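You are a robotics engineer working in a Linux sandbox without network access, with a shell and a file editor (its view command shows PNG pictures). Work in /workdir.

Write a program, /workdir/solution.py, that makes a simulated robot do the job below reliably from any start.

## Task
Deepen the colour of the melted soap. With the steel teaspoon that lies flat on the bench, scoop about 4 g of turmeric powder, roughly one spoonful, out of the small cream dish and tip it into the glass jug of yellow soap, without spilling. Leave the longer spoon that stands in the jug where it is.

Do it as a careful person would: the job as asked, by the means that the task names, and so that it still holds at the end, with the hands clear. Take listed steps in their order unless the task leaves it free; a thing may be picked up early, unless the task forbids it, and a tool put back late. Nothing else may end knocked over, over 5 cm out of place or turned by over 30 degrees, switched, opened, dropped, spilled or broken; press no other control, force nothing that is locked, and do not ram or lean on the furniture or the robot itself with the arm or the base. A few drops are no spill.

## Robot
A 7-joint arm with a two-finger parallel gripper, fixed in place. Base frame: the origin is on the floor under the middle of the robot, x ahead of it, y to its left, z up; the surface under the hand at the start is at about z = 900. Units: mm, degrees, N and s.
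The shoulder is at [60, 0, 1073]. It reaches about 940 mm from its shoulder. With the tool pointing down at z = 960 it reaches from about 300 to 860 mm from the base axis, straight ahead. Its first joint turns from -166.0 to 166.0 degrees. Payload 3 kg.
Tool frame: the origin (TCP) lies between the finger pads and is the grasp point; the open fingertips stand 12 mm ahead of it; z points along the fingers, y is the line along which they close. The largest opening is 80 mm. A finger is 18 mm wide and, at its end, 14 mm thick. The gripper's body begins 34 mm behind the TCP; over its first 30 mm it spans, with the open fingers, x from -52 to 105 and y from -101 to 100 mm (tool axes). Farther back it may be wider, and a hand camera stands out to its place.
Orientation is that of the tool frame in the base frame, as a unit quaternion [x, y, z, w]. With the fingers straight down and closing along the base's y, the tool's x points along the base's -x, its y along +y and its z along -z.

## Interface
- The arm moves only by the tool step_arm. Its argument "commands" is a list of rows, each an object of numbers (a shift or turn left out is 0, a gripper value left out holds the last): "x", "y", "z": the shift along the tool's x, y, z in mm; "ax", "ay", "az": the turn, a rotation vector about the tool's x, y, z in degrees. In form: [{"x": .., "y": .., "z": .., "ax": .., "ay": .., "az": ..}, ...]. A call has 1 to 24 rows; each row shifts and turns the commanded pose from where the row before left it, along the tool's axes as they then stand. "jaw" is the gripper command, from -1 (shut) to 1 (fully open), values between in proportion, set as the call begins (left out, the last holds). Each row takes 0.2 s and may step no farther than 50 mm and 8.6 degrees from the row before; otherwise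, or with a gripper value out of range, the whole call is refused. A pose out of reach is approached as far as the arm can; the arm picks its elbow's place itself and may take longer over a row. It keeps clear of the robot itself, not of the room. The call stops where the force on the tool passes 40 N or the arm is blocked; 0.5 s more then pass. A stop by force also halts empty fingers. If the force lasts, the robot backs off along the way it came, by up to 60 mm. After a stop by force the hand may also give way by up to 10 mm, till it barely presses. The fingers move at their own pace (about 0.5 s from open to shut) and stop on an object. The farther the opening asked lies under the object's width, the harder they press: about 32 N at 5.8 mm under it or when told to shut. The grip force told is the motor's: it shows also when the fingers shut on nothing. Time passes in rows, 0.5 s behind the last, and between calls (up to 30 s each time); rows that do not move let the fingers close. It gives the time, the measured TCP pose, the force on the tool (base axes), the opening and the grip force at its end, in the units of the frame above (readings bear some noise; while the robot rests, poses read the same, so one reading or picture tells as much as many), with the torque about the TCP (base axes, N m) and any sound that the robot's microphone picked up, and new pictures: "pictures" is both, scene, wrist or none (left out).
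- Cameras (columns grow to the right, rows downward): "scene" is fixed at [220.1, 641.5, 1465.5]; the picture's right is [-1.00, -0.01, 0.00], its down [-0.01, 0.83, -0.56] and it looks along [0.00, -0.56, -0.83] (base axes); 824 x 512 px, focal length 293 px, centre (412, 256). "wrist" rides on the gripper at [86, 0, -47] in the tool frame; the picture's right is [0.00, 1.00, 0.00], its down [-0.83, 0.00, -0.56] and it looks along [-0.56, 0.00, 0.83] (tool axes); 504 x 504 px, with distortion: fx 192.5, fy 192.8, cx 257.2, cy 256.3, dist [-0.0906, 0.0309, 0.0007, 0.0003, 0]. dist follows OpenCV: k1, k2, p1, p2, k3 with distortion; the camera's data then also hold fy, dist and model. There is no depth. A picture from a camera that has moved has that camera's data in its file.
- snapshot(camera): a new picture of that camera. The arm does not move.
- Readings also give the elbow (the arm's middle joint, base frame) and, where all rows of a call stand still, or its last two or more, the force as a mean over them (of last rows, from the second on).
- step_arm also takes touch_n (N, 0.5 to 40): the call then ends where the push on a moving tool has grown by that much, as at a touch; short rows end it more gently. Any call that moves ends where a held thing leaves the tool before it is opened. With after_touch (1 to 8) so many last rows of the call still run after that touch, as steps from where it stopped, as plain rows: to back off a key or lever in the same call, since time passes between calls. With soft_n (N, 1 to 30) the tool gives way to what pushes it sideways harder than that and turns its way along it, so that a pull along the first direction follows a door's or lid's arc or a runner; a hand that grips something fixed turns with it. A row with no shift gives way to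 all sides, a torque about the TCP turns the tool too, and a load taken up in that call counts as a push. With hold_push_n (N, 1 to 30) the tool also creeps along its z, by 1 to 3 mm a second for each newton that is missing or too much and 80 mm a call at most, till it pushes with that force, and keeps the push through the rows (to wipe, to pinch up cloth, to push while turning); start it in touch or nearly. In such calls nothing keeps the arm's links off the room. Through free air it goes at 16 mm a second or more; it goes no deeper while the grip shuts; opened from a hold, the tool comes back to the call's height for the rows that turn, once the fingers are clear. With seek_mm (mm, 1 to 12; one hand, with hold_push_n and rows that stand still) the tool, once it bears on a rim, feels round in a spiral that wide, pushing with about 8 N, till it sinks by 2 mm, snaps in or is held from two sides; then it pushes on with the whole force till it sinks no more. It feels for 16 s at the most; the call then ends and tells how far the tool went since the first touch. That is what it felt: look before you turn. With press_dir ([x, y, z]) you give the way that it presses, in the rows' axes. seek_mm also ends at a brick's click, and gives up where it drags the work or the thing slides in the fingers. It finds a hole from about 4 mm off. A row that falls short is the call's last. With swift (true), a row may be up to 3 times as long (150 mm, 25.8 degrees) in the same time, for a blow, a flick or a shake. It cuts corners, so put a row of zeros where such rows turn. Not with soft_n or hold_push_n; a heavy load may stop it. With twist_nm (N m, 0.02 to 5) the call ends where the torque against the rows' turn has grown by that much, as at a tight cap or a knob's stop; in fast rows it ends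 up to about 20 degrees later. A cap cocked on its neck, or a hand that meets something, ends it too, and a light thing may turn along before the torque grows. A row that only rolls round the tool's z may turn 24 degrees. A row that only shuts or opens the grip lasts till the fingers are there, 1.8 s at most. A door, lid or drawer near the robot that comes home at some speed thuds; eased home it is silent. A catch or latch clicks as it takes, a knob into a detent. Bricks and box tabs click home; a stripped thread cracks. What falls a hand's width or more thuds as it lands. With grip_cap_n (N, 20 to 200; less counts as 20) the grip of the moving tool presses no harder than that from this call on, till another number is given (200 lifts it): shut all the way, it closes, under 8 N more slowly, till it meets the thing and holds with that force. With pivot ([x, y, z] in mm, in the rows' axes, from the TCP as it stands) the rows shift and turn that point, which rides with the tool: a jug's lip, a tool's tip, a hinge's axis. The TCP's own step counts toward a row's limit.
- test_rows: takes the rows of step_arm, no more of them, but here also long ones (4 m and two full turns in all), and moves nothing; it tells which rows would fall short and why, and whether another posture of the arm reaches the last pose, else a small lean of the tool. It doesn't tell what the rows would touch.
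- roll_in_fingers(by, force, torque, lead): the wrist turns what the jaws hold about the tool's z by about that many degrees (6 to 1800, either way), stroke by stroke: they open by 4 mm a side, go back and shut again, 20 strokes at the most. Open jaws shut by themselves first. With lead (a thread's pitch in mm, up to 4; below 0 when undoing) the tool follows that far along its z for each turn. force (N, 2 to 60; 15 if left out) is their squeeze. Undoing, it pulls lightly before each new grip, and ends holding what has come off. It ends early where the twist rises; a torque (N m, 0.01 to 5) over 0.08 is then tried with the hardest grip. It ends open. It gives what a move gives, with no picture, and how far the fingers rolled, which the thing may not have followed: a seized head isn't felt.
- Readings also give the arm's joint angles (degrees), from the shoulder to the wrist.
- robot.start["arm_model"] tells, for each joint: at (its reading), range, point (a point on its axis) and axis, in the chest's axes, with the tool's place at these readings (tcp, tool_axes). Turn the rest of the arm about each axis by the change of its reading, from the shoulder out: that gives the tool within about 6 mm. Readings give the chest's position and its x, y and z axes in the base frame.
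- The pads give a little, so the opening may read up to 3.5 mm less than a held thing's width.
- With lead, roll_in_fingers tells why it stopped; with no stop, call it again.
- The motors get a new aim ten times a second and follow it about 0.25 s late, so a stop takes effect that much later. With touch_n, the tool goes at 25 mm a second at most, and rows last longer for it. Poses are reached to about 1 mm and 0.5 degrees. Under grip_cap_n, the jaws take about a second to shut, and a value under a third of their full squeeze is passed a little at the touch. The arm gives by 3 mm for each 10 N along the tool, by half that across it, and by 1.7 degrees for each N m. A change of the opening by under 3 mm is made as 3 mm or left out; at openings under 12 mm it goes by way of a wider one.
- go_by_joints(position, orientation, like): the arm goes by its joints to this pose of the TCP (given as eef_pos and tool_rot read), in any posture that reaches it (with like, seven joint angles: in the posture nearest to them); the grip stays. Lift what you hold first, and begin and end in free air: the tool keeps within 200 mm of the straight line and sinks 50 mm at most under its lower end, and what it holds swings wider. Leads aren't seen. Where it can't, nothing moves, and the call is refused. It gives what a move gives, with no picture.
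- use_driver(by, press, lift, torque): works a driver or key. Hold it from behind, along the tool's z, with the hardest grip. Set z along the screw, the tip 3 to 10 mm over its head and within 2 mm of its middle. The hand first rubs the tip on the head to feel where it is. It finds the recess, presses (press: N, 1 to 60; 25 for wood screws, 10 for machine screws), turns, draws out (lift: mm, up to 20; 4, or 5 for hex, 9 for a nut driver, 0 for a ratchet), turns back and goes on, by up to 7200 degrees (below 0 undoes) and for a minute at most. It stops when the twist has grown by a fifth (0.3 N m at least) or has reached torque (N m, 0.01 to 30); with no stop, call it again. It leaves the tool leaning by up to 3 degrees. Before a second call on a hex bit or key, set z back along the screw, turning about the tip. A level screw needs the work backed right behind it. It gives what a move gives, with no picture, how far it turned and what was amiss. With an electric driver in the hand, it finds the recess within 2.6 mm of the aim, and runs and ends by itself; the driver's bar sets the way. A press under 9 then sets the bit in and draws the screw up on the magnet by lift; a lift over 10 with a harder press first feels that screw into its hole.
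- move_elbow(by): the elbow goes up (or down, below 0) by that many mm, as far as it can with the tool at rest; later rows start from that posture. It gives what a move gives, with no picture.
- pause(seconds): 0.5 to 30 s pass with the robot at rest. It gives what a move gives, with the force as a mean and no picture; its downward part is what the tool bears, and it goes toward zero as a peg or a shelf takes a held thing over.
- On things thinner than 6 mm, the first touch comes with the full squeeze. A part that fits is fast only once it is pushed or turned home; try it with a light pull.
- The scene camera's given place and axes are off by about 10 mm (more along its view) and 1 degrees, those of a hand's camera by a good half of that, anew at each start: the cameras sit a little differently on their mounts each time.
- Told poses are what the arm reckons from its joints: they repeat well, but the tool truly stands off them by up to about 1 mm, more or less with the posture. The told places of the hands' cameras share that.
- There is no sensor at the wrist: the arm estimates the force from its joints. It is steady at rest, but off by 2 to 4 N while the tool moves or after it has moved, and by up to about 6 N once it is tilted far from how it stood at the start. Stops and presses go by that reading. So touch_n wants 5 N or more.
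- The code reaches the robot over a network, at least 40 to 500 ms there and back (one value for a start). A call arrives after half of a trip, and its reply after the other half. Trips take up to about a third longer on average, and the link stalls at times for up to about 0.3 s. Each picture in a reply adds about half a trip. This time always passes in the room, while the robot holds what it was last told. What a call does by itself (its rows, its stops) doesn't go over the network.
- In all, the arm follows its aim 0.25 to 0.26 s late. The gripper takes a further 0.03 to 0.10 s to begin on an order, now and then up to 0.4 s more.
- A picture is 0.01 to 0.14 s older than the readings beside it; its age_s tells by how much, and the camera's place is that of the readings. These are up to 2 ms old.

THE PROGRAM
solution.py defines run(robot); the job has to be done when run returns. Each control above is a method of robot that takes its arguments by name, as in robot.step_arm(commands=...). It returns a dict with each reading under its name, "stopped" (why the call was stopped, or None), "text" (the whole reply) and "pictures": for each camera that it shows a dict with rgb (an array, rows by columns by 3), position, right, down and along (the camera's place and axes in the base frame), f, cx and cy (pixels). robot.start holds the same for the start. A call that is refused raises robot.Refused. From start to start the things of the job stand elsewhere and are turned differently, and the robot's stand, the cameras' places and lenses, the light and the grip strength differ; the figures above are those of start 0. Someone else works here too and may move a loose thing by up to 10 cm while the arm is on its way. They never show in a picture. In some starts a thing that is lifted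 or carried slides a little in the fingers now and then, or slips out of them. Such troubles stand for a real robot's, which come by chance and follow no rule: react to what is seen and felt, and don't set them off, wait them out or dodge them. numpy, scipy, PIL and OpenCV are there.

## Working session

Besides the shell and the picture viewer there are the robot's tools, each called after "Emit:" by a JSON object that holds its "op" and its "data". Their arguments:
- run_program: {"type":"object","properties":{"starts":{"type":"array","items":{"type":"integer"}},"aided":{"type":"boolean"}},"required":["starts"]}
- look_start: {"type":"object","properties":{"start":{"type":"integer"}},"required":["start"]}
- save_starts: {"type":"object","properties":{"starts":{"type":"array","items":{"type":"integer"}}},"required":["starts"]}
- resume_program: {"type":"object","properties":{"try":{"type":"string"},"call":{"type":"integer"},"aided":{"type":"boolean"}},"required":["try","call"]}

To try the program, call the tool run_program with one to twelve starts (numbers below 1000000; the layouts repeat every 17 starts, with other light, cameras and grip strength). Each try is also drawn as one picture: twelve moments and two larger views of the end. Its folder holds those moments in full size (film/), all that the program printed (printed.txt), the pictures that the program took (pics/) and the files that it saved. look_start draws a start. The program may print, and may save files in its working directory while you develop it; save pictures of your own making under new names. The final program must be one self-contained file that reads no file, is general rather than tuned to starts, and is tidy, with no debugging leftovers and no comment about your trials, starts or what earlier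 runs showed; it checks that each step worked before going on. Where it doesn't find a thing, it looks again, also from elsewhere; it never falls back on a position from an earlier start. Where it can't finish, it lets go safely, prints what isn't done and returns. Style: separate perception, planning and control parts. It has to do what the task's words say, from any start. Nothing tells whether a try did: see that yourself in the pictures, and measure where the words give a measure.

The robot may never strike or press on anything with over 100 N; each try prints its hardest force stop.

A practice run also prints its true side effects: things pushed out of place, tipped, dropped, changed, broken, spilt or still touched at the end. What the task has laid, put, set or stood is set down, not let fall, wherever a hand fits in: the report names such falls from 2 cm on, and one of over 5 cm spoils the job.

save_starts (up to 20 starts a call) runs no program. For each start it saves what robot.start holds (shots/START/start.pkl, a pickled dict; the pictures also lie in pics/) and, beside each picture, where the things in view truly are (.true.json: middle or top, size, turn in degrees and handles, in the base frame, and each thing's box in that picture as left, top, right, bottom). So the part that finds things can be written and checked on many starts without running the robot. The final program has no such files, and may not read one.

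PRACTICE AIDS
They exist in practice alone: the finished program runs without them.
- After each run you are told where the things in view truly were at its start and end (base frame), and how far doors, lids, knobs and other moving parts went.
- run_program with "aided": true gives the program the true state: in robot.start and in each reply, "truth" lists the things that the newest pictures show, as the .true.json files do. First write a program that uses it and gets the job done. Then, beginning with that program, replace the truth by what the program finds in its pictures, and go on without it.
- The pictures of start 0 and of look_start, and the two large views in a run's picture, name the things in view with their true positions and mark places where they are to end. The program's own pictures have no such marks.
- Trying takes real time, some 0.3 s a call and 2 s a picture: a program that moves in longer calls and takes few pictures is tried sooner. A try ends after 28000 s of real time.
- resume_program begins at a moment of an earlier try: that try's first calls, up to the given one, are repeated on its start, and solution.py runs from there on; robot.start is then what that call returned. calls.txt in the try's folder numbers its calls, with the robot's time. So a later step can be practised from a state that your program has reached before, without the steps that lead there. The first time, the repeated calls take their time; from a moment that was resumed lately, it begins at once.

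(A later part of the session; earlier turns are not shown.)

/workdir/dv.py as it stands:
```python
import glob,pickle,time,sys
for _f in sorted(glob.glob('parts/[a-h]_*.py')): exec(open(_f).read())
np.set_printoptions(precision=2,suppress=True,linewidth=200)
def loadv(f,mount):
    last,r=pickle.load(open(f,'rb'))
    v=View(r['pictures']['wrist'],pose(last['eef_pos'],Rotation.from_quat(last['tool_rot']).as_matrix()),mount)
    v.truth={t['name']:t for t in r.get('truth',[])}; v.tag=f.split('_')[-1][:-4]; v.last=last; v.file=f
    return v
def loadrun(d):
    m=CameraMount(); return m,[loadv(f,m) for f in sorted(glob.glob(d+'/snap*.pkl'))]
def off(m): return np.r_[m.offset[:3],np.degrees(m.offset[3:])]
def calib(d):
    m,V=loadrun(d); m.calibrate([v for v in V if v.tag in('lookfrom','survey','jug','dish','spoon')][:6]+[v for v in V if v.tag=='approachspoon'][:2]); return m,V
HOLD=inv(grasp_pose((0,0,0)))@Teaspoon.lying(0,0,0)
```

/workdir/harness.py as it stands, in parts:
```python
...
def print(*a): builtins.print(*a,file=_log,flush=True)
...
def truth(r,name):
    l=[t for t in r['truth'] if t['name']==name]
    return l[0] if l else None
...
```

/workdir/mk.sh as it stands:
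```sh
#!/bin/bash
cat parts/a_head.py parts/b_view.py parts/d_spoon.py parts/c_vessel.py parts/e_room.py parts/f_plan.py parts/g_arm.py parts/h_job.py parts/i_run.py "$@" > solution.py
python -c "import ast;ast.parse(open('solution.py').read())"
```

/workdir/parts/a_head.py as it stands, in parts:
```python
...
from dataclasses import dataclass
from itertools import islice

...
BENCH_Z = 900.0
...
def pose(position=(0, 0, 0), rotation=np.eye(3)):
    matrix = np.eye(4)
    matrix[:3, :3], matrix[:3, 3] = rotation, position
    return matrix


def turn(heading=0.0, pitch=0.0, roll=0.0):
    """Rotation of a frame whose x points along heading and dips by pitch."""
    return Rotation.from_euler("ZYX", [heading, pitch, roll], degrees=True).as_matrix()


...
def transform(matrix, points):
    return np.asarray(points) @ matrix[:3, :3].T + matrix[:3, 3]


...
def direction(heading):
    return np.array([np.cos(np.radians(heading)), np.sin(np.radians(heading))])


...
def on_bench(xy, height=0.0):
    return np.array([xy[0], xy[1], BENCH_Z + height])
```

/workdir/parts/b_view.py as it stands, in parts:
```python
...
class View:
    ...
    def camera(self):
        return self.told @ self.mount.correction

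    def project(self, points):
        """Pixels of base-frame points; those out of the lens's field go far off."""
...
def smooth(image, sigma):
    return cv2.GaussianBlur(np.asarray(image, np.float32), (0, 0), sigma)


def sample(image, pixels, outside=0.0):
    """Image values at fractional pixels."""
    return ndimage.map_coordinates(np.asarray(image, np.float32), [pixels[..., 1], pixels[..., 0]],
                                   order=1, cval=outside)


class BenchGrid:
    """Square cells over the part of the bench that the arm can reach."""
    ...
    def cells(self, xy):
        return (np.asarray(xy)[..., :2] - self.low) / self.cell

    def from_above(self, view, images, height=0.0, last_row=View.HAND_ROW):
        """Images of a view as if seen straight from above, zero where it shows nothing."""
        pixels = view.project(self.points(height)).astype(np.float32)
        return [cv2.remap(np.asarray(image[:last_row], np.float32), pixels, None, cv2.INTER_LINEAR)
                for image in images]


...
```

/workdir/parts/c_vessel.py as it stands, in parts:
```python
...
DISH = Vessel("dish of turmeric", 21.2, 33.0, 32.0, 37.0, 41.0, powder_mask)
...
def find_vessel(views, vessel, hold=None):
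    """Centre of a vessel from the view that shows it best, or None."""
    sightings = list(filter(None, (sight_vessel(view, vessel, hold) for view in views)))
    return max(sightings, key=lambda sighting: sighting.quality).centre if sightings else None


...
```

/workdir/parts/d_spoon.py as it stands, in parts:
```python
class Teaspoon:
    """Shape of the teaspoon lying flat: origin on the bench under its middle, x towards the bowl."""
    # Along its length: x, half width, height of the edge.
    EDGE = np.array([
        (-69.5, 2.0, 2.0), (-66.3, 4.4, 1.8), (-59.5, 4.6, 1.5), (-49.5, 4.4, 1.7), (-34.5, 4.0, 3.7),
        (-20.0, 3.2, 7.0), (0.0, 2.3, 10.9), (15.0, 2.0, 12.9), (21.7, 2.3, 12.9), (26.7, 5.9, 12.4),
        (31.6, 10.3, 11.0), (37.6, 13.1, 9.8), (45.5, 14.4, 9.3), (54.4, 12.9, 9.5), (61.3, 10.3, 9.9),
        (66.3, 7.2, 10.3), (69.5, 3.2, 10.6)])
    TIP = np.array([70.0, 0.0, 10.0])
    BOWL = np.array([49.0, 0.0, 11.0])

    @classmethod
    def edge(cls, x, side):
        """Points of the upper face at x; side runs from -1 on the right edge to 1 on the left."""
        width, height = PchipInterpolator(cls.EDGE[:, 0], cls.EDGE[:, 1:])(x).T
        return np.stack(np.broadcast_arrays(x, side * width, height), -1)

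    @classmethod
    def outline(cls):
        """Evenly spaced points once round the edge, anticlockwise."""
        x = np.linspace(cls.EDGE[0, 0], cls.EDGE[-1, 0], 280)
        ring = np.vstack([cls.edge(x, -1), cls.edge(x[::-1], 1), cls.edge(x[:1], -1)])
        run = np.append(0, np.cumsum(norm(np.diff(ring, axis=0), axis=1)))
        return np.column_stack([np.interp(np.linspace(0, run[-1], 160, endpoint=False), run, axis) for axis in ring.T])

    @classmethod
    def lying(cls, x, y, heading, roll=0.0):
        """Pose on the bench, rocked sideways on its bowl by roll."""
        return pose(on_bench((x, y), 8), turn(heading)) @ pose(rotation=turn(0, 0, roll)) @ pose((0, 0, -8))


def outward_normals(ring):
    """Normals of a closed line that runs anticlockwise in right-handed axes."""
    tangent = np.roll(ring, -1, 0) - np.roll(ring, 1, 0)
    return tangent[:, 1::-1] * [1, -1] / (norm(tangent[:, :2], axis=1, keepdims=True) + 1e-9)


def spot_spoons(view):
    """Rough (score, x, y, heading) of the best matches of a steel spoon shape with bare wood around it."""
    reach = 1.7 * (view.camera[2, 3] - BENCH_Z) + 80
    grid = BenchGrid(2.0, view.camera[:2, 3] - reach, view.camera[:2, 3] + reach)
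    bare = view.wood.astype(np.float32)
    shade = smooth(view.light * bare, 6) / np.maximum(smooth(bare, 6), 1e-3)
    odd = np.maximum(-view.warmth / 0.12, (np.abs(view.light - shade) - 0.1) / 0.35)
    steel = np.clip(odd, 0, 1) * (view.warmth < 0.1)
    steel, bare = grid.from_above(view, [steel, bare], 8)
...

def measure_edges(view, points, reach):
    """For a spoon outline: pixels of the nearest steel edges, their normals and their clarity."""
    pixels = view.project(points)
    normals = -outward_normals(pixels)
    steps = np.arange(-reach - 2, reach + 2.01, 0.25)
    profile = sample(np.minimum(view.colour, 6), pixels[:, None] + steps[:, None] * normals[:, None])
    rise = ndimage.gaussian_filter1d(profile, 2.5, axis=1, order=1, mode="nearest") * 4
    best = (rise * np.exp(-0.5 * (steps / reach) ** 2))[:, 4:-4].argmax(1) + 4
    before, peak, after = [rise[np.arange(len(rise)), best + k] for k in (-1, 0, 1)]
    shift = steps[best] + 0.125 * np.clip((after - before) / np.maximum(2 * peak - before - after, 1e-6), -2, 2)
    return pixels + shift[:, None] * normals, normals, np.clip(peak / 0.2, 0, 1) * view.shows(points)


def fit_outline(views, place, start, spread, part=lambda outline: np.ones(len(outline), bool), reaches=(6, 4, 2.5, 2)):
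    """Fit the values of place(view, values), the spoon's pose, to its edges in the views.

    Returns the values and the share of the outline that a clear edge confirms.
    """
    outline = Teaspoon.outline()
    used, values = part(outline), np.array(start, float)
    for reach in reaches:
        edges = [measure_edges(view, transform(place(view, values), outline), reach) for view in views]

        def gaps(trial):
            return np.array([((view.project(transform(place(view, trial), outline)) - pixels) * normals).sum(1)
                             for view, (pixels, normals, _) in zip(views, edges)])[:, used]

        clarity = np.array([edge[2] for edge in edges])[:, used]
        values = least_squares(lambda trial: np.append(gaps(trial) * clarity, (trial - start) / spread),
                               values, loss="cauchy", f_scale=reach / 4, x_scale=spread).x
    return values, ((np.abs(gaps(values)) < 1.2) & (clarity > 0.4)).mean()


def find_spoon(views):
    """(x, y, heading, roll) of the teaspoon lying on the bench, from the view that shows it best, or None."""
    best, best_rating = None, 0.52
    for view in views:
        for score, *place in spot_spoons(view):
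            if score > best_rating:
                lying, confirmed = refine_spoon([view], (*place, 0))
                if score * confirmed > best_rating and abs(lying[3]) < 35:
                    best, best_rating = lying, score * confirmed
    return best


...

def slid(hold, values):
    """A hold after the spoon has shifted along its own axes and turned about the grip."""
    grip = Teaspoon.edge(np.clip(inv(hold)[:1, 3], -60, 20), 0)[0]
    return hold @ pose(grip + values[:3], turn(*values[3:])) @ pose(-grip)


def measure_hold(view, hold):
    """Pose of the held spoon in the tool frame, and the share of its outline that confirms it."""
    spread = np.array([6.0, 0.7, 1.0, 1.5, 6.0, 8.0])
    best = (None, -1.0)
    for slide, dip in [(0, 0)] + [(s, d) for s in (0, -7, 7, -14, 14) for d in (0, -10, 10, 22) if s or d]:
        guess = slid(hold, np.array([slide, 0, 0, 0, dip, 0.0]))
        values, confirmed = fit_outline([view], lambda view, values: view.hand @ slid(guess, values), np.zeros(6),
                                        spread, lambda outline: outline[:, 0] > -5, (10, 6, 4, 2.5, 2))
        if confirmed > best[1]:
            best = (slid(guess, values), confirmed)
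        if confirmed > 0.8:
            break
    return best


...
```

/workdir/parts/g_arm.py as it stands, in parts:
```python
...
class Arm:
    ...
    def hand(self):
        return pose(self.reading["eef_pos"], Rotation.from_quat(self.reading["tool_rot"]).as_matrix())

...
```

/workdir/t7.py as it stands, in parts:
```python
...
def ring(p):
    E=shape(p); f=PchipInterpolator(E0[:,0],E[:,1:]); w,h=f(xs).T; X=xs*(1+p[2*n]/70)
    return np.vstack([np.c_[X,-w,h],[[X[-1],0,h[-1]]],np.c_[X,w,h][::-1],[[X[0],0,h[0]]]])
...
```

```bash
cd /workdir && cp -r parts parts_bak3 && python - <<'E'
s=open('parts/d_spoon.py').read()
s=s.replace('''    BOWL = np.array([49.0, 0.0, 11.0])
''','''    BOWL = np.array([49.0, 0.0, 11.0])
    # Ways in which it comes to rest: roll, dip and lift.
    FLAT, FACE_DOWN, IN_DISH = (0.0, 0.0, 0.0), (180.0, 3.5, -1.5), (0.0, 13.0, 25.0)
''')
s=s.replace('''    def lying(cls, x, y, heading, roll=0.0):
        """Pose on the bench, rocked sideways on its bowl by roll."""
        return pose(on_bench((x, y), 8), turn(heading)) @ pose(rotation=turn(0, 0, roll)) @ pose((0, 0, -8))
''','''    def lying(cls, x, y, heading, roll=0.0, dip=0.0, lift=0.0):
        return pose(on_bench((x, y), 8 + lift), turn(heading, dip, roll)) @ pose((0, 0, -8))
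''')
s=s.replace('''    """Normals of a closed line that runs anticlockwise in right-handed axes."""
    tangent = np.roll(ring, -1, 0) - np.roll(ring, 1, 0)
    return tangent[:, 1::-1] * [1, -1] / (norm(tangent[:, :2], axis=1, keepdims=True) + 1e-9)
''','''    """Normals of a closed line, whichever way round it runs."""
    tangent = np.roll(ring, -1, 0) - np.roll(ring, 1, 0)
    normals = tangent[:, 1::-1] * [1, -1] / (norm(tangent[:, :2], axis=1, keepdims=True) + 1e-9)
    return normals * np.sign((ring[:, :2] * tangent[:, 1::-1] * [1, -1]).sum())
''')
s=s.replace("normals = -outward_normals(pixels)","normals = outward_normals(pixels)")
old=s[s.index('def spot_spoons'):s.index('def measure_edges')]
new='''def spot_spoons(view, dish=None):
    """Rough (score, x, y, heading) of the best matches of a steel spoon shape with bare wood around it.

    Given the dish's centre, it looks for a spoon whose bowl lies in the dish, by the handle alone.
    """
    reach = 1.7 * (view.camera[2, 3] - BENCH_Z) + 80
    grid = BenchGrid(2.0, view.camera[:2, 3] - reach, view.camera[:2, 3] + reach)
    bare = view.wood.astype(np.float32)
    shade = smooth(view.light * bare, 6) / np.maximum(smooth(bare, 6), 1e-3)
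    odd = np.maximum(-view.warmth / 0.12, (np.abs(view.light - shade) - 0.1) / 0.35)
    steel, bare = grid.from_above(view, [np.clip(odd, 0, 1) * (view.warmth < 0.1), bare], 8 if dish is None else 39)
    outline = Teaspoon.outline()
    handle, halo = Teaspoon.edge(np.linspace(-64, 22, 20), 0), (outline[:, :2] + 8 * outward_normals(outline))[::3]
    if dish is None:
        parts = [handle, np.vstack([Teaspoon.edge(np.linspace(33, 64, 6), side) for side in (-0.6, 0, 0.6)]), halo]
        blobs = smooth(steel, 3) * np.minimum(smooth(bare, 16), 0.5)
        peaks = np.argwhere((blobs == cv2.dilate(blobs, np.ones((9, 9)))) & (blobs > 0.1))
        peaks = peaks[np.argsort(-blobs[tuple(peaks.T)])[:60], ::-1].astype(float)
    else:
        parts = [handle[:4], handle[4:12], halo[halo[:, 0] < -18]]
        peaks = grid.cells(dish) + np.mgrid[-9:10:3, -9:10:3].reshape(2, -1).T
    parts = [(part[:, :2] - Teaspoon.BOWL[:2]) / grid.cell for part in parts]

    def rate(bowls, headings):
        turns = np.array([turn(heading)[:2, :2] for heading in headings])
        rear, front, around = [bowls[:, None, None] + np.einsum("hij,pj->hpi", turns, part) for part in parts]
        scores = np.sqrt(sample(steel, rear).mean(-1) * sample(steel, front).mean(-1)) * sample(bare, around).mean(-1) ** 2
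        return scores.max(1), headings[scores.argmax(1)]

    if not len(peaks):
        return []
    shifts = np.mgrid[-3:4, -3:4].reshape(2, -1).T
    scores, headings = rate(peaks, np.arange(0, 360, 2))
    matches = []
    for index in np.argsort(-scores)[:8]:
        near, turned = rate(peaks[index] + shifts, headings[index] + np.arange(-10, 10.5))
        pick = near.argmax()
        bowl = grid.low + (peaks[index] + shifts[pick]) * grid.cell
        matches.append((near[pick], *(bowl - Teaspoon.BOWL[0] * direction(turned[pick])), turned[pick]))
    return sorted((match for match in matches if match[0] > 0.5), reverse=True)[:4]


'''
s=s.replace(old,new)
old=s[s.index('def find_spoon'):s.index('def slid(')]
new='''def find_spoon(views, dish=None):
    """How the teaspoon lies on the bench or, given its centre, in the dish; from the best view, or None."""
    best, best_rating = None, 0.52
    for view in views:
        for centre, rests in [(None, (Teaspoon.FLAT, Teaspoon.FACE_DOWN)), (dish, [Teaspoon.IN_DISH])][:1 + (dish is not None)]:
            for score, *place in spot_spoons(view, centre):
                for rest in rests * (score > best_rating):
                    lying, confirmed = refine_spoon([view], (*place, *rest))
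                    if score * confirmed > best_rating and abs(lying[3] - rest[0]) < 35:
                        best, best_rating = lying, score * confirmed
    return best


def refine_spoon(views, lying):
    """Fit place, heading and roll; of a spoon in the dish only the handle counts."""
    shown = -10 if lies_in_dish(lying) else 70
    values, confirmed = fit_outline(views, lambda view, values: Teaspoon.lying(*values, *lying[4:]), lying[:4],
                                    np.array([10.0, 10, 10, 15]), lambda outline: outline[:, 0] < shown)
    return np.append(values, lying[4:]), confirmed


def lies_in_dish(lying):
    return lying[5] > 10


def lies_face_down(lying):
    return abs(lying[3]) > 90


'''
s=s.replace(old,new)
open('parts/d_spoon.py','w').write(s)
E
cat > t28.py <<'E'
exec(open('dv.py').read())
def cost(views,l):
    outline=Teaspoon.outline(); g=[]
    for v in views:
        P=transform(Teaspoon.lying(*l),outline); px,n,c=measure_edges(v,P,2)
        g.append((np.minimum(np.abs(((v.project(P)-px)*n).sum(1)),2)*c).sum()/c.sum())
    return np.array(g)
for d in sys.argv[1:]:
    m,V=calib('runs/'+d); A=[v for v in V if v.tag=='approachspoon']
    for far,near in zip(A,A[1:]):
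        if near.hand[2,3]<960 and far.hand[2,3]>1000 and far.truth['teaspoon']['centre']==near.truth['teaspoon']['centre']:
            t=near.truth['teaspoon']; o=[]
            for rest in (Teaspoon.FLAT,Teaspoon.FACE_DOWN):
                l0=np.array([*t['centre'][:2],t['yaw'],*rest])
                l,q=refine_spoon([far,near],l0); ln,qn=refine_spoon([near],l0); lf,qf=refine_spoon([far],l0)
                o.append(f"roll{l[3]-rest[0]:4.0f} q{q:.2f} n{qn:.2f} f{qf:.2f} {cost([far,near],l)}")
            print(d[4:],near.file[-21:-18],f"tilt{t['tilt']:4d}",*o,sep=' | ')
E
python t28.py 024_start217 024_start210 024_start207 023_start121 023_start139 023_start146 023_start153 023_start123 023_start100 023_start129 023_start159 027_start215
```

```text
start217 | p07 | tilt  18 | roll  16 q0.95 n0.90 f0.99 [0.33 0.43] | roll -28 q0.71 n0.66 f0.96 [0.45 0.95]
start217 | p09 | tilt   0 | roll  -3 q0.97 n0.91 f0.99 [0.38 0.52] | roll  -4 q0.68 n0.66 f0.92 [0.67 1.07]
start217 | p12 | tilt   3 | roll  -1 q1.00 n0.99 f1.00 [0.32 0.34] | roll  -0 q0.76 n0.70 f0.93 [0.57 0.76]
start217 | p23 | tilt 176 | roll  20 q0.71 n0.69 f0.76 [0.77 0.53] | roll -17 q0.76 n0.76 f0.81 [0.65 0.53]
start217 | p25 | tilt 176 | roll  21 q0.72 n0.70 f0.75 [0.68 0.53] | roll -16 q0.79 n0.78 f0.80 [0.66 0.51]
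start217 | p27 | tilt 176 | roll  21 q0.71 n0.68 f0.76 [0.77 0.53] | roll -17 q0.78 n0.78 f0.79 [0.68 0.53]
start210 | p05 | tilt   0 | roll  -4 q0.99 n0.99 f0.97 [0.37 0.36] | roll   4 q0.79 n0.69 f0.90 [0.47 0.69]
start210 | p08 | tilt   5 | roll   2 q0.97 n0.99 f0.96 [0.39 0.37] | roll  -1 q0.78 n0.69 f0.91 [0.51 0.63]
start210 | p11 | tilt   0 | roll  -1 q0.94 n0.95 f0.93 [0.45 0.4 ] | roll -13 q0.73 n0.67 f0.86 [0.55 0.67]
start210 | p19 | tilt   5 | roll   3 q0.87 n0.90 f0.86 [0.63 0.44] | roll -12 q0.71 n0.62 f0.81 [0.65 0.82]
start207 | p07 | tilt  18 | roll  15 q0.94 n0.96 f0.97 [0.48 0.44] | roll -20 q0.73 n0.65 f0.87 [0.64 0.71]
start207 | p09 | tilt   0 | roll  -1 q0.94 n0.91 f0.97 [0.33 0.49] | roll  -2 q0.71 n0.64 f0.84 [0.51 0.67]
start121 | p08 | tilt  13 | roll -15 q0.90 n0.91 f0.89 [0.45 0.43] | roll  15 q0.75 n0.65 f0.89 [0.5  0.73]
start121 | p10 | tilt   0 | roll  -3 q0.88 n0.91 f0.91 [0.57 0.49] | roll -10 q0.70 n0.61 f0.82 [0.67 0.73]
start139 | p05 | tilt   0 | roll  -2 q0.98 n0.97 f0.99 [0.26 0.27] | roll   2 q0.74 n0.66 f0.94 [0.4  0.66]
start146 | p05 | tilt   0 | roll  -3 q0.99 n0.98 f1.00 [0.47 0.37] | roll   5 q0.73 n0.68 f0.93 [0.55 0.72]
start153 | p07 | tilt  18 | roll  16 q0.93 n0.92 f0.96 [0.38 0.36] | roll -15 q0.78 n0.66 f0.90 [0.44 0.69]
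start153 | p09 | tilt   0 | roll  -2 q1.00 n0.99 f1.00 [0.3 0.3] | roll   1 q0.75 n0.70 f0.92 [0.43 0.71]
start153 | p12 | tilt  13 | roll -16 q0.98 n0.99 f1.00 [0.34 0.35] | roll  19 q0.78 n0.66 f0.94 [0.38 0.69]
start153 | p14 | tilt   0 | roll  -2 q1.00 n1.00 f0.99 [0.24 0.28] | roll   5 q0.79 n0.69 f0.94 [0.38 0.65]
start123 | p08 | tilt  18 | roll  16 q0.85 n0.83 f0.90 [0.63 0.54] | roll -14 q0.53 n0.50 f0.82 [0.87 0.87]
start123 | p10 | tilt   0 | roll  -3 q0.96 n0.96 f0.96 [0.46 0.42] | roll   5 q0.68 n0.56 f0.89 [0.55 0.86]
start123 | p12 | tilt   0 | roll  -2 q0.97 n0.95 f0.99 [0.31 0.47] | roll  12 q0.63 n0.46 f0.82 [0.49 0.88]
start123 | p16 | tilt   5 | roll   1 q0.94 n0.96 f0.96 [0.48 0.47] | roll  10 q0.57 n0.59 f0.91 [1.09 0.76]
start100 | p05 | tilt   0 | roll  -3 q0.87 n0.76 f0.97 [0.4  0.61] | roll  -1 q0.67 n0.59 f0.84 [0.66 0.71]
start129 | p05 | tilt   0 | roll  -3 q0.98 n0.96 f1.00 [0.35 0.34] | roll  12 q0.73 n0.68 f0.94 [0.63 0.65]
start159 | p08 | tilt   0 | roll  -3 q0.99 n0.98 f1.00 [0.21 0.38] | roll   1 q0.77 n0.64 f0.96 [0.45 0.85]
start215 | p07 | tilt  13 | roll -16 q0.97 n0.94 f1.00 [0.3  0.43] | roll  12 q0.75 n0.63 f0.97 [0.47 0.82]
start215 | p09 | tilt   0 | roll  -2 q0.93 n0.90 f0.97 [0.24 0.36] | roll  -2 q0.79 n0.68 f0.94 [0.44 0.68]
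start215 | p33 | tilt   0 | roll  -2 q0.92 n0.89 f0.95 [0.34 0.35] | roll -13 q0.81 n0.68 f0.93 [0.42 0.64]
start215 | p47 | tilt   0 | roll  -2 q0.93 n0.90 f0.96 [0.29 0.36] | roll -11 q0.78 n0.66 f0.93 [0.42 0.66]
start215 | p65 | tilt   0 | roll  -2 q0.93 n0.89 f0.97 [0.37 0.37] | roll -12 q0.79 n0.66 f0.94 [0.43 0.66]
start215 | p86 | tilt   0 | roll  -2 q0.93 n0.89 f0.97 [0.5  0.39] | roll  -9 q0.75 n0.62 f0.94 [0.57 0.77]
start215 | p89 | tilt   0 | roll  -3 q0.94 n0.92 f0.97 [0.31 0.35] | roll  -5 q0.74 n0.62 f0.93 [0.47 0.83]
start215 | p92 | tilt   5 | roll   3 q0.99 n0.99 f0.99 [0.37 0.24] | roll  -9 q0.75 n0.68 f0.95 [0.44 0.78]
```

```bash
cd /workdir && cat > t29.py <<'E'
exec(open('dv.py').read())
m,V=calib('runs/024_start217'); far,near=V[22],V[23]; t=near.truth['teaspoon']; print(t)
ims=[]
for rest in ((180,3.5,-1.5),(180,-4,-1)):
    l0=np.array([*t['centre'][:2],t['yaw'],*rest])
    l,q=fit_outline([far,near],lambda v,x:Teaspoon.lying(*x),l0,np.array([10,10,10,2,5,3.])); print(l,q)
    for v in (far,near):
        im=cv2.resize(v.rgb[...,::-1].clip(0,255).astype(np.uint8),None,fx=3,fy=3,interpolation=cv2.INTER_CUBIC)
        px=v.project(transform(Teaspoon.lying(*l),Teaspoon.outline()))
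        for p in px: cv2.circle(im,tuple((p*3+1).astype(int)),1,(0,0,255),-1)
        c=(px.mean(0)*3).astype(int); ims.append(im[max(c[1]-370,0):max(c[1]-370,0)+740,c[0]-150:c[0]+150])
cv2.imwrite('v/a.png',np.hstack(ims))
E
python t29.py
```

```text
{'name': 'teaspoon', 'centre': [231.0, 452.0, 908.0], 'size': [140.0, 29.0, 14.0], 'yaw': -135.0, 'tilt': 176, 'foot_top_z': [897.0, 919.0], 'handles': [[245.0, 465.0, 909.0]]}
[ 230.43  450.04 -134.23  179.56   18.05  -14.09] 0.853125
[ 230.42  450.03 -134.23  179.58   18.08  -14.11] 0.85
```

View /workdir/v/a.png

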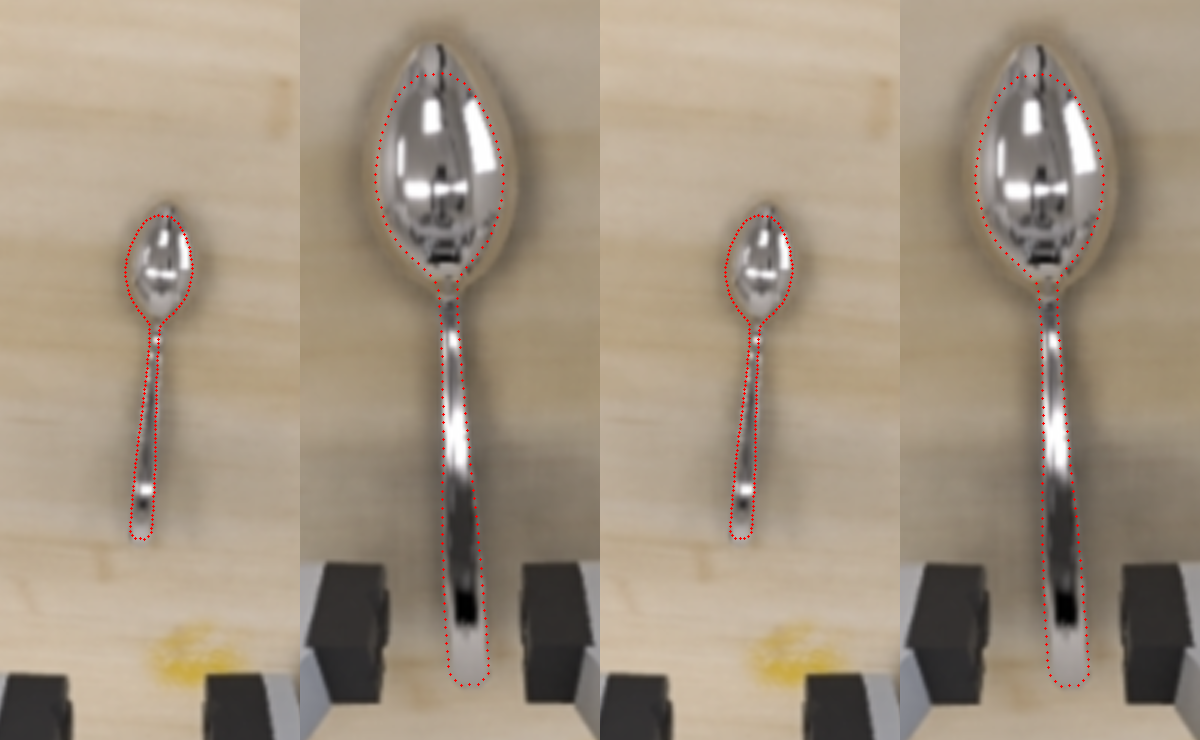

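```bash
cd /workdir && python - <<'E'
s=open('parts/d_spoon.py').read()
old=s[s.index('    @classmethod\n    def outline'):s.index('    @classmethod\n    def lying')]
new='''    @classmethod
    def outline(cls, face_down=False):
        """Evenly spaced points once round the edge; face down, the bowl looks narrower as its sides mirror the wood."""
        x = np.linspace(cls.EDGE[0, 0], cls.EDGE[-1, 0], 280)
        side = np.interp(x, (22, 30, 48, 69), (1, 0.8, 0.82, 0.6)) if face_down else np.ones_like(x)
        ring = np.vstack([cls.edge(x, -side), cls.edge(x, side)[::-1], cls.edge(x[:1], -1)])
        run = np.append(0, np.cumsum(norm(np.diff(ring, axis=0), axis=1)))
        return np.column_stack([np.interp(np.linspace(0, run[-1], 160, endpoint=False), run, axis) for axis in ring.T])

'''
s=s.replace(old,new)
old=s[s.index('def fit_outline'):s.index('    for reach in reaches')]
new='''def fit_outline(views, outline, used, place, start, spread, reaches=(6, 4, 2.5, 2)):
    """Fit the values of place(view, values), the spoon's pose, so that the used points of its outline lie on edges.

    Returns the values and the share of those points that a clear edge confirms.
    """
    values = np.array(start, float)
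'''
s=s.replace(old,new)
old=s[s.index('def refine_spoon'):s.index('def lies_in_dish')]
new='''def refine_spoon(views, lying):
    """Fit place, heading and roll; of a spoon in the dish only the handle counts."""
    outline = Teaspoon.outline(lies_face_down(lying))
    values, confirmed = fit_outline(views, outline, outline[:, 0] < (-10 if lies_in_dish(lying) else 70),
                                    lambda view, values: Teaspoon.lying(*values, *lying[4:]), lying[:4],
                                    np.array([10.0, 10, 10, 15 if lies_flat(lying) else 1]))
    return np.append(values, lying[4:]), confirmed


def lies_flat(lying):
    return not lies_in_dish(lying) and not lies_face_down(lying)


'''
s=s.replace(old,new)
s=s.replace('''    spread = np.array([6.0, 0.7, 1.0, 1.5, 6.0, 8.0])
''','''    outline, spread = Teaspoon.outline(), np.array([6.0, 0.7, 1.0, 1.5, 6.0, 8.0])
''')
s=s.replace('''fit_outline([view], lambda view, values: view.hand @ slid(guess, values), np.zeros(6),
                                        spread, lambda outline: outline[:, 0] > -5, (10, 6, 4, 2.5, 2))''','''fit_outline([view], outline, outline[:, 0] > -5,
                                        lambda view, values: view.hand @ slid(guess, values),
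                                        np.zeros(6), spread, (10, 6, 4, 2.5, 2))''')
open('parts/d_spoon.py','w').write(s)
E
cat > t30.py <<'E'
exec(open('dv.py').read())
m,V=calib('runs/024_start217')
for v in (V[22],V[23],V[27]):
    t=v.truth['teaspoon']; l,q=refine_spoon([v],np.array([*t['centre'][:2],t['yaw'],*Teaspoon.FACE_DOWN])); print(l,q)
    O=Teaspoon.outline(True); P=transform(Teaspoon.lying(*l),O); px,n,c=measure_edges(v,P,4); g=((px-v.project(P))*n).sum(1)
    print(np.array([np.mean(g[np.abs(O[:,0]-x)<3]) for x in range(-66,70,6)]).round(1))
for v in V[18:28]+[V[29]]: print(v.tag,[round(s[0],2) for s in spot_spoons(v)],find_spoon([v]))
for d,n in (('025_start216',9),('027_start212',8)):
    m,V=calib('runs/'+d); dish=find_vessel(V[:4],DISH)
    for v in V[n:n+5]: t=v.truth.get('teaspoon'); print(d,v.tag,t and (t['centre'],t['yaw']),[round(s[0],2) for s in spot_spoons(v,dish)],find_spoon([v],dish))
E
python t30.py; python t28.py 024_start217 023_start121 023_start100 027_start215 | cut -c1-120
```

```text
[ 230.29  450.94 -135.31  180.      3.5    -1.5 ] 0.9625
[-0.3 -0.3 -0.  -0.3 -0.3 -0.   0.   0.2  0.3  0.7  0.7  0.5  0.5  0.4  0.  -1.2 -1.  -0.6 -0.4 -0.7 -0.5 -0.4 -0.9]
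[ 231.22  451.83 -135.22  180.07    3.5    -1.5 ] 0.91875
[-0.6 -0.1 -0.4 -0.3 -0.1 -0.1  0.2  0.2 -0.  -0.2 -0.2 -0.  -0.1 -0.3 -0.2 -3.  -1.9 -1.1 -0.5 -0.8 -0.2  0.  -0.2]
[ 231.18  451.71 -135.31  180.08    3.5    -1.5 ] 0.925
[-0.5 -0.2 -0.2 -0.5 -0.2  0.1  0.3  0.5  0.2 -0.4 -0.2 -0.1 -0.2 -0.3 -0.2 -2.8 -1.7 -1.1 -0.5 -0.8 -0.3 -0.  -0.3]
start217 | p07 | tilt  18 | roll  16 q0.95 n0.90 f0.99 [0.33 0.43] | roll -13 q0.60 n0.55 f0.81 [0.69 1.14]
start217 | p09 | tilt   0 | roll  -3 q0.97 n0.91 f0.99 [0.38 0.52] | roll -23 q0.58 n0.56 f0.84 [0.98 0.81]
start217 | p12 | tilt   3 | roll  -1 q1.00 n0.99 f1.00 [0.32 0.34] | roll  -0 q0.61 n0.59 f0.78 [0.69 0.67]
start217 | p23 | tilt 176 | roll  20 q0.71 n0.69 f0.76 [0.77 0.53] | roll   0 q0.94 n0.92 f0.96 [0.92 0.68]
start217 | p25 | tilt 176 | roll  21 q0.72 n0.70 f0.75 [0.68 0.53] | roll  -0 q0.93 n0.93 f0.94 [0.92 0.68]
start217 | p27 | tilt 176 | roll  21 q0.71 n0.68 f0.76 [0.77 0.53] | roll  -0 q0.93 n0.93 f0.96 [0.95 0.68]
start121 | p08 | tilt  13 | roll -15 q0.90 n0.91 f0.89 [0.45 0.43] | roll  -0 q0.75 n0.71 f0.81 [0.83 0.87]
start121 | p10 | tilt   0 | roll  -3 q0.88 n0.91 f0.91 [0.57 0.49] | roll  -5 q0.65 n0.56 f0.76 [0.7  0.85]
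start100 | p05 | tilt   0 | roll  -3 q0.87 n0.76 f0.97 [0.4  0.61] | roll -16 q0.60 n0.52 f0.68 [0.79 0.79]
start215 | p07 | tilt  13 | roll -16 q0.97 n0.94 f1.00 [0.3  0.43] | roll  -3 q0.74 n0.68 f0.82 [0.68 0.95]
start215 | p09 | tilt   0 | roll  -2 q0.93 n0.90 f0.97 [0.24 0.36] | roll  12 q0.70 n0.60 f0.77 [0.56 0.69]
start215 | p33 | tilt   0 | roll  -2 q0.92 n0.89 f0.95 [0.34 0.35] | roll   7 q0.67 n0.62 f0.79 [0.56 0.7 ]
start215 | p47 | tilt   0 | roll  -2 q0.93 n0.90 f0.96 [0.29 0.36] | roll   9 q0.69 n0.62 f0.76 [0.54 0.68]
start215 | p65 | tilt   0 | roll  -2 q0.93 n0.89 f0.97 [0.37 0.37] | roll  10 q0.68 n0.60 f0.77 [0.61 0.65]
start215 | p86 | tilt   0 | roll  -2 q0.93 n0.89 f0.97 [0.5  0.39] | roll  11 q0.67 n0.59 f0.78 [0.69 0.68]
start215 | p89 | tilt   0 | roll  -3 q0.94 n0.92 f0.97 [0.31 0.35] | roll  10 q0.66 n0.57 f0.75 [0.58 0.67]
start215 | p92 | tilt   5 | roll   3 q0.99 n0.99 f0.99 [0.37 0.24] | roll -12 q0.60 n0.55 f0.72 [0.46 0.73]Traceback (most recent call last):
  File "/workdir/t30.py", line 7, in <module>
    for v in V[18:28]+[V[29]]: print(v.tag,[round(s[0],2) for s in spot_spoons(v)],find_spoon([v]))
                                                                                   ~~~~~~~~~~^^^^^
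  File "<string>", line 122, in find_spoon
TypeError: can't multiply sequence by non-int of type 'numpy.bool'
```

```bash
cd /workdir && python - <<'E'
s=open('parts/d_spoon.py').read()
s=s.replace("np.interp(x, (22, 30, 48, 69), (1, 0.8, 0.82, 0.6))","np.interp(x, (21, 25, 38, 50, 69), (1, 0.65, 0.76, 0.81, 0.6))")
old=s[s.index('def find_spoon'):s.index('def refine_spoon')]
new='''def find_spoon(views, dish=None):
    """How the teaspoon lies on the bench or, given the dish's centre, in the dish; from the best view, or None."""
    rests = [Teaspoon.FLAT, Teaspoon.FACE_DOWN] if dish is None else [Teaspoon.IN_DISH]
    best, best_rating = None, 0.52
    for view in views:
        for (score, *place), rest in product(spot_spoons(view, dish), rests):
            if score > best_rating:
                lying, confirmed = refine_spoon([view], (*place, *rest))
                if score * confirmed > best_rating and abs(lying[3] - rest[0]) < 35:
                    best, best_rating = lying, score * confirmed
    return best


'''
s=s.replace(old,new)
open('parts/d_spoon.py','w').write(s)
s=open('parts/a_head.py').read()
s=s.replace("import islice","import islice, product")
open('parts/a_head.py','w').write(s)
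E
python t30.py; cat t14.py
```

```text
[ 230.71  451.29 -135.24  179.96    3.5    -1.5 ] 1.0
[-0.4 -0.3  0.  -0.2 -0.3 -0.   0.1  0.2  0.3  0.7  0.7  0.6  0.5  0.4  0.  -0.5 -0.7 -0.2 -0.  -0.5 -0.5 -0.2 -0.6]
[ 231.29  451.94 -135.25  180.15    3.5    -1.5 ] 0.96875
[-0.7 -0.1 -0.4 -0.3 -0.1 -0.1  0.2  0.3 -0.  -0.2 -0.2  0.  -0.1 -0.3 -0.2 -2.1 -0.9  0.   0.3 -0.4 -0.4  0.  -0.1]
[ 231.28  451.85 -135.36  180.17    3.5    -1.5 ] 0.9625
[-0.6 -0.2 -0.2 -0.5 -0.2  0.1  0.4  0.5  0.3 -0.4 -0.2 -0.1 -0.1 -0.3 -0.2 -1.9 -0.8  0.   0.3 -0.4 -0.4  0.  -0.1]
search [np.float32(0.87), np.float32(0.67), np.float32(0.58)] [230.81 451.09 224.66 180.09   3.5   -1.5 ]
lookfrom [np.float32(0.88), np.float32(0.69), np.float32(0.68), np.float32(0.66)] [231.11 451.27 224.5  180.15   3.5   -1.5 ]
lookfrom [np.float32(0.88), np.float32(0.73), np.float32(0.58)] [229.3  451.06 226.23 165.46   3.5   -1.5 ]
lookfrom [np.float32(0.81), np.float32(0.7), np.float32(0.65)] [230.12 451.   224.7  179.68   3.5   -1.5 ]
approachspoon [np.float32(0.89), np.float32(0.71), np.float32(0.56)] [230.72 451.3  224.76 179.97   3.5   -1.5 ]
approachspoon [np.float32(0.89), np.float32(0.58)] [231.29 451.94 224.75 180.15   3.5   -1.5 ]
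approachspoon [np.float32(0.89), np.float32(0.69)] [230.68 451.17 224.59 179.89   3.5   -1.5 ]
approachspoon [np.float32(0.89), np.float32(0.59), np.float32(0.51)] [231.22 451.92 224.61 180.13   3.5   -1.5 ]
approachspoon [np.float32(0.88), np.float32(0.69)] [230.78 450.99 224.69 179.99   3.5   -1.5 ]
approachspoon [np.float32(0.89), np.float32(0.57)] [231.28 451.85 224.64 180.17   3.5   -1.5 ]
search [np.float32(0.89), np.float32(0.8)] [115.4  576.91 137.13 179.65   3.5   -1.5 ]
025_start216 search ([200.0, 423.0, 931.0], -23.0) [np.float32(1.0), np.float32(1.0), np.float32(1.0), np.float32(1.0)] [204.13 419.24 337.46   0.01  13.    25.  ]
025_start216 lookfrom ([200.0, 423.0, 931.0], -23.0) [np.float32(1.0), np.float32(1.0), np.float32(1.0), np.float32(1.0)] [200.41 421.44 337.23   0.04  13.    25.  ]
025_start216 lookfrom ([200.0, 423.0, 931.0], -23.0) [np.float32(0.92), np.float32(0.92), np.float32(0.92), np.float32(0.92)] [207.54 418.47 336.43  -0.09  13.    25.  ]
025_start216 lookfrom ([200.0, 423.0, 931.0], -23.0) [np.float32(0.97), np.float32(0.97), np.float32(0.97), np.float32(0.97)] [206.7  419.11 334.47   0.19  13.    25.  ]
025_start216 lookfrom ([200.0, 423.0, 931.0], -23.0) [np.float32(0.92), np.float32(0.92), np.float32(0.92), np.float32(0.92)] [205.04 419.13 337.57   0.08  13.    25.  ]
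027_start212 search ([556.0, 185.0, 932.0], 37.0) [np.float32(0.99), np.float32(0.99), np.float32(0.99), np.float32(0.99)] [555.33 183.97  36.13  -0.03  13.    25.  ]
027_start212 lookfrom ([556.0, 185.0, 932.0], 37.0) [np.float32(0.95), np.float32(0.95), np.float32(0.95), np.float32(0.95)] [556.45 186.81  37.79   0.01  13.    25.  ]
027_start212 lookfrom ([556.0, 185.0, 932.0], 37.0) [np.float32(0.99), np.float32(0.99), np.float32(0.99), np.float32(0.99)] [556.51 185.15  38.54  -0.42  13.    25.  ]
027_start212 lookfrom ([556.0, 185.0, 932.0], 37.0) [np.float32(1.0), np.float32(1.0), np.float32(1.0), np.float32(1.0)] [558.45 185.82  37.55   0.07  13.    25.  ]
027_start212 lookfrom ([556.0, 185.0, 932.0], 37.0) [np.float32(0.97), np.float32(0.97), np.float32(0.97), np.float32(0.97)] [558.57 186.64  34.84  -0.45  13.    25.  ]
exec(open('dv.py').read())
from multiprocessing import Pool
def one(d):
    m,V=calib(d); out=[]
    for v in V:
        if v.tag not in('lookfrom','approachspoon','search') or 'teaspoon' not in v.truth: continue
        t=v.truth['teaspoon']; c=np.array(t['centre']); 
        if c[2]>920: continue
        vis=v.shows(transform(Teaspoon.lying(c[0],c[1],t['yaw']),Teaspoon.outline()),296).all()
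        R=[(mt[0],*refine_spoon([v],(*mt[1:],0))) for mt in spot_spoons(v)]
        good=[s*q for s,l,q in R if norm(l[:2]-c[:2])<8 and abs(wrap(l[2]-t['yaw']))<8]
        bad=[s*q for s,l,q in R if not(norm(l[:2]-c[:2])<8 and abs(wrap(l[2]-t['yaw']))<8) and abs(l[3])<35]
        out.append(('%.0f'%(100*max(good)) if good else 'MISS' if vis else '.')+('(%.0f)'%(100*max(bad)) if bad and max(bad)>.3 else ''))
    S=[v for v in V if v.tag=='lookfrom'][:4]
    t=S[1].truth; dish=find_vessel(S,DISH); jug=find_vessel(S,JUG); y=t['glass measuring jug']['yaw']
    return d[5:]+' agr%.2f '%m.agreement+' '.join(out)+' | %s %s'%(dish-t['small dish']['centre'][:2],jug-t['glass measuring jug']['centre'][:2]-20.5*direction(y))
D=sorted(glob.glob('runs/014_start*'))+['runs/015_start%d'%s for s in (43,44,46,47,48,49)]+sorted(glob.glob('runs/012_start*')) if len(sys.argv)<2 else sys.argv[1:]
with Pool(2) as p:
    for r in p.map(one,D): print(r)
```

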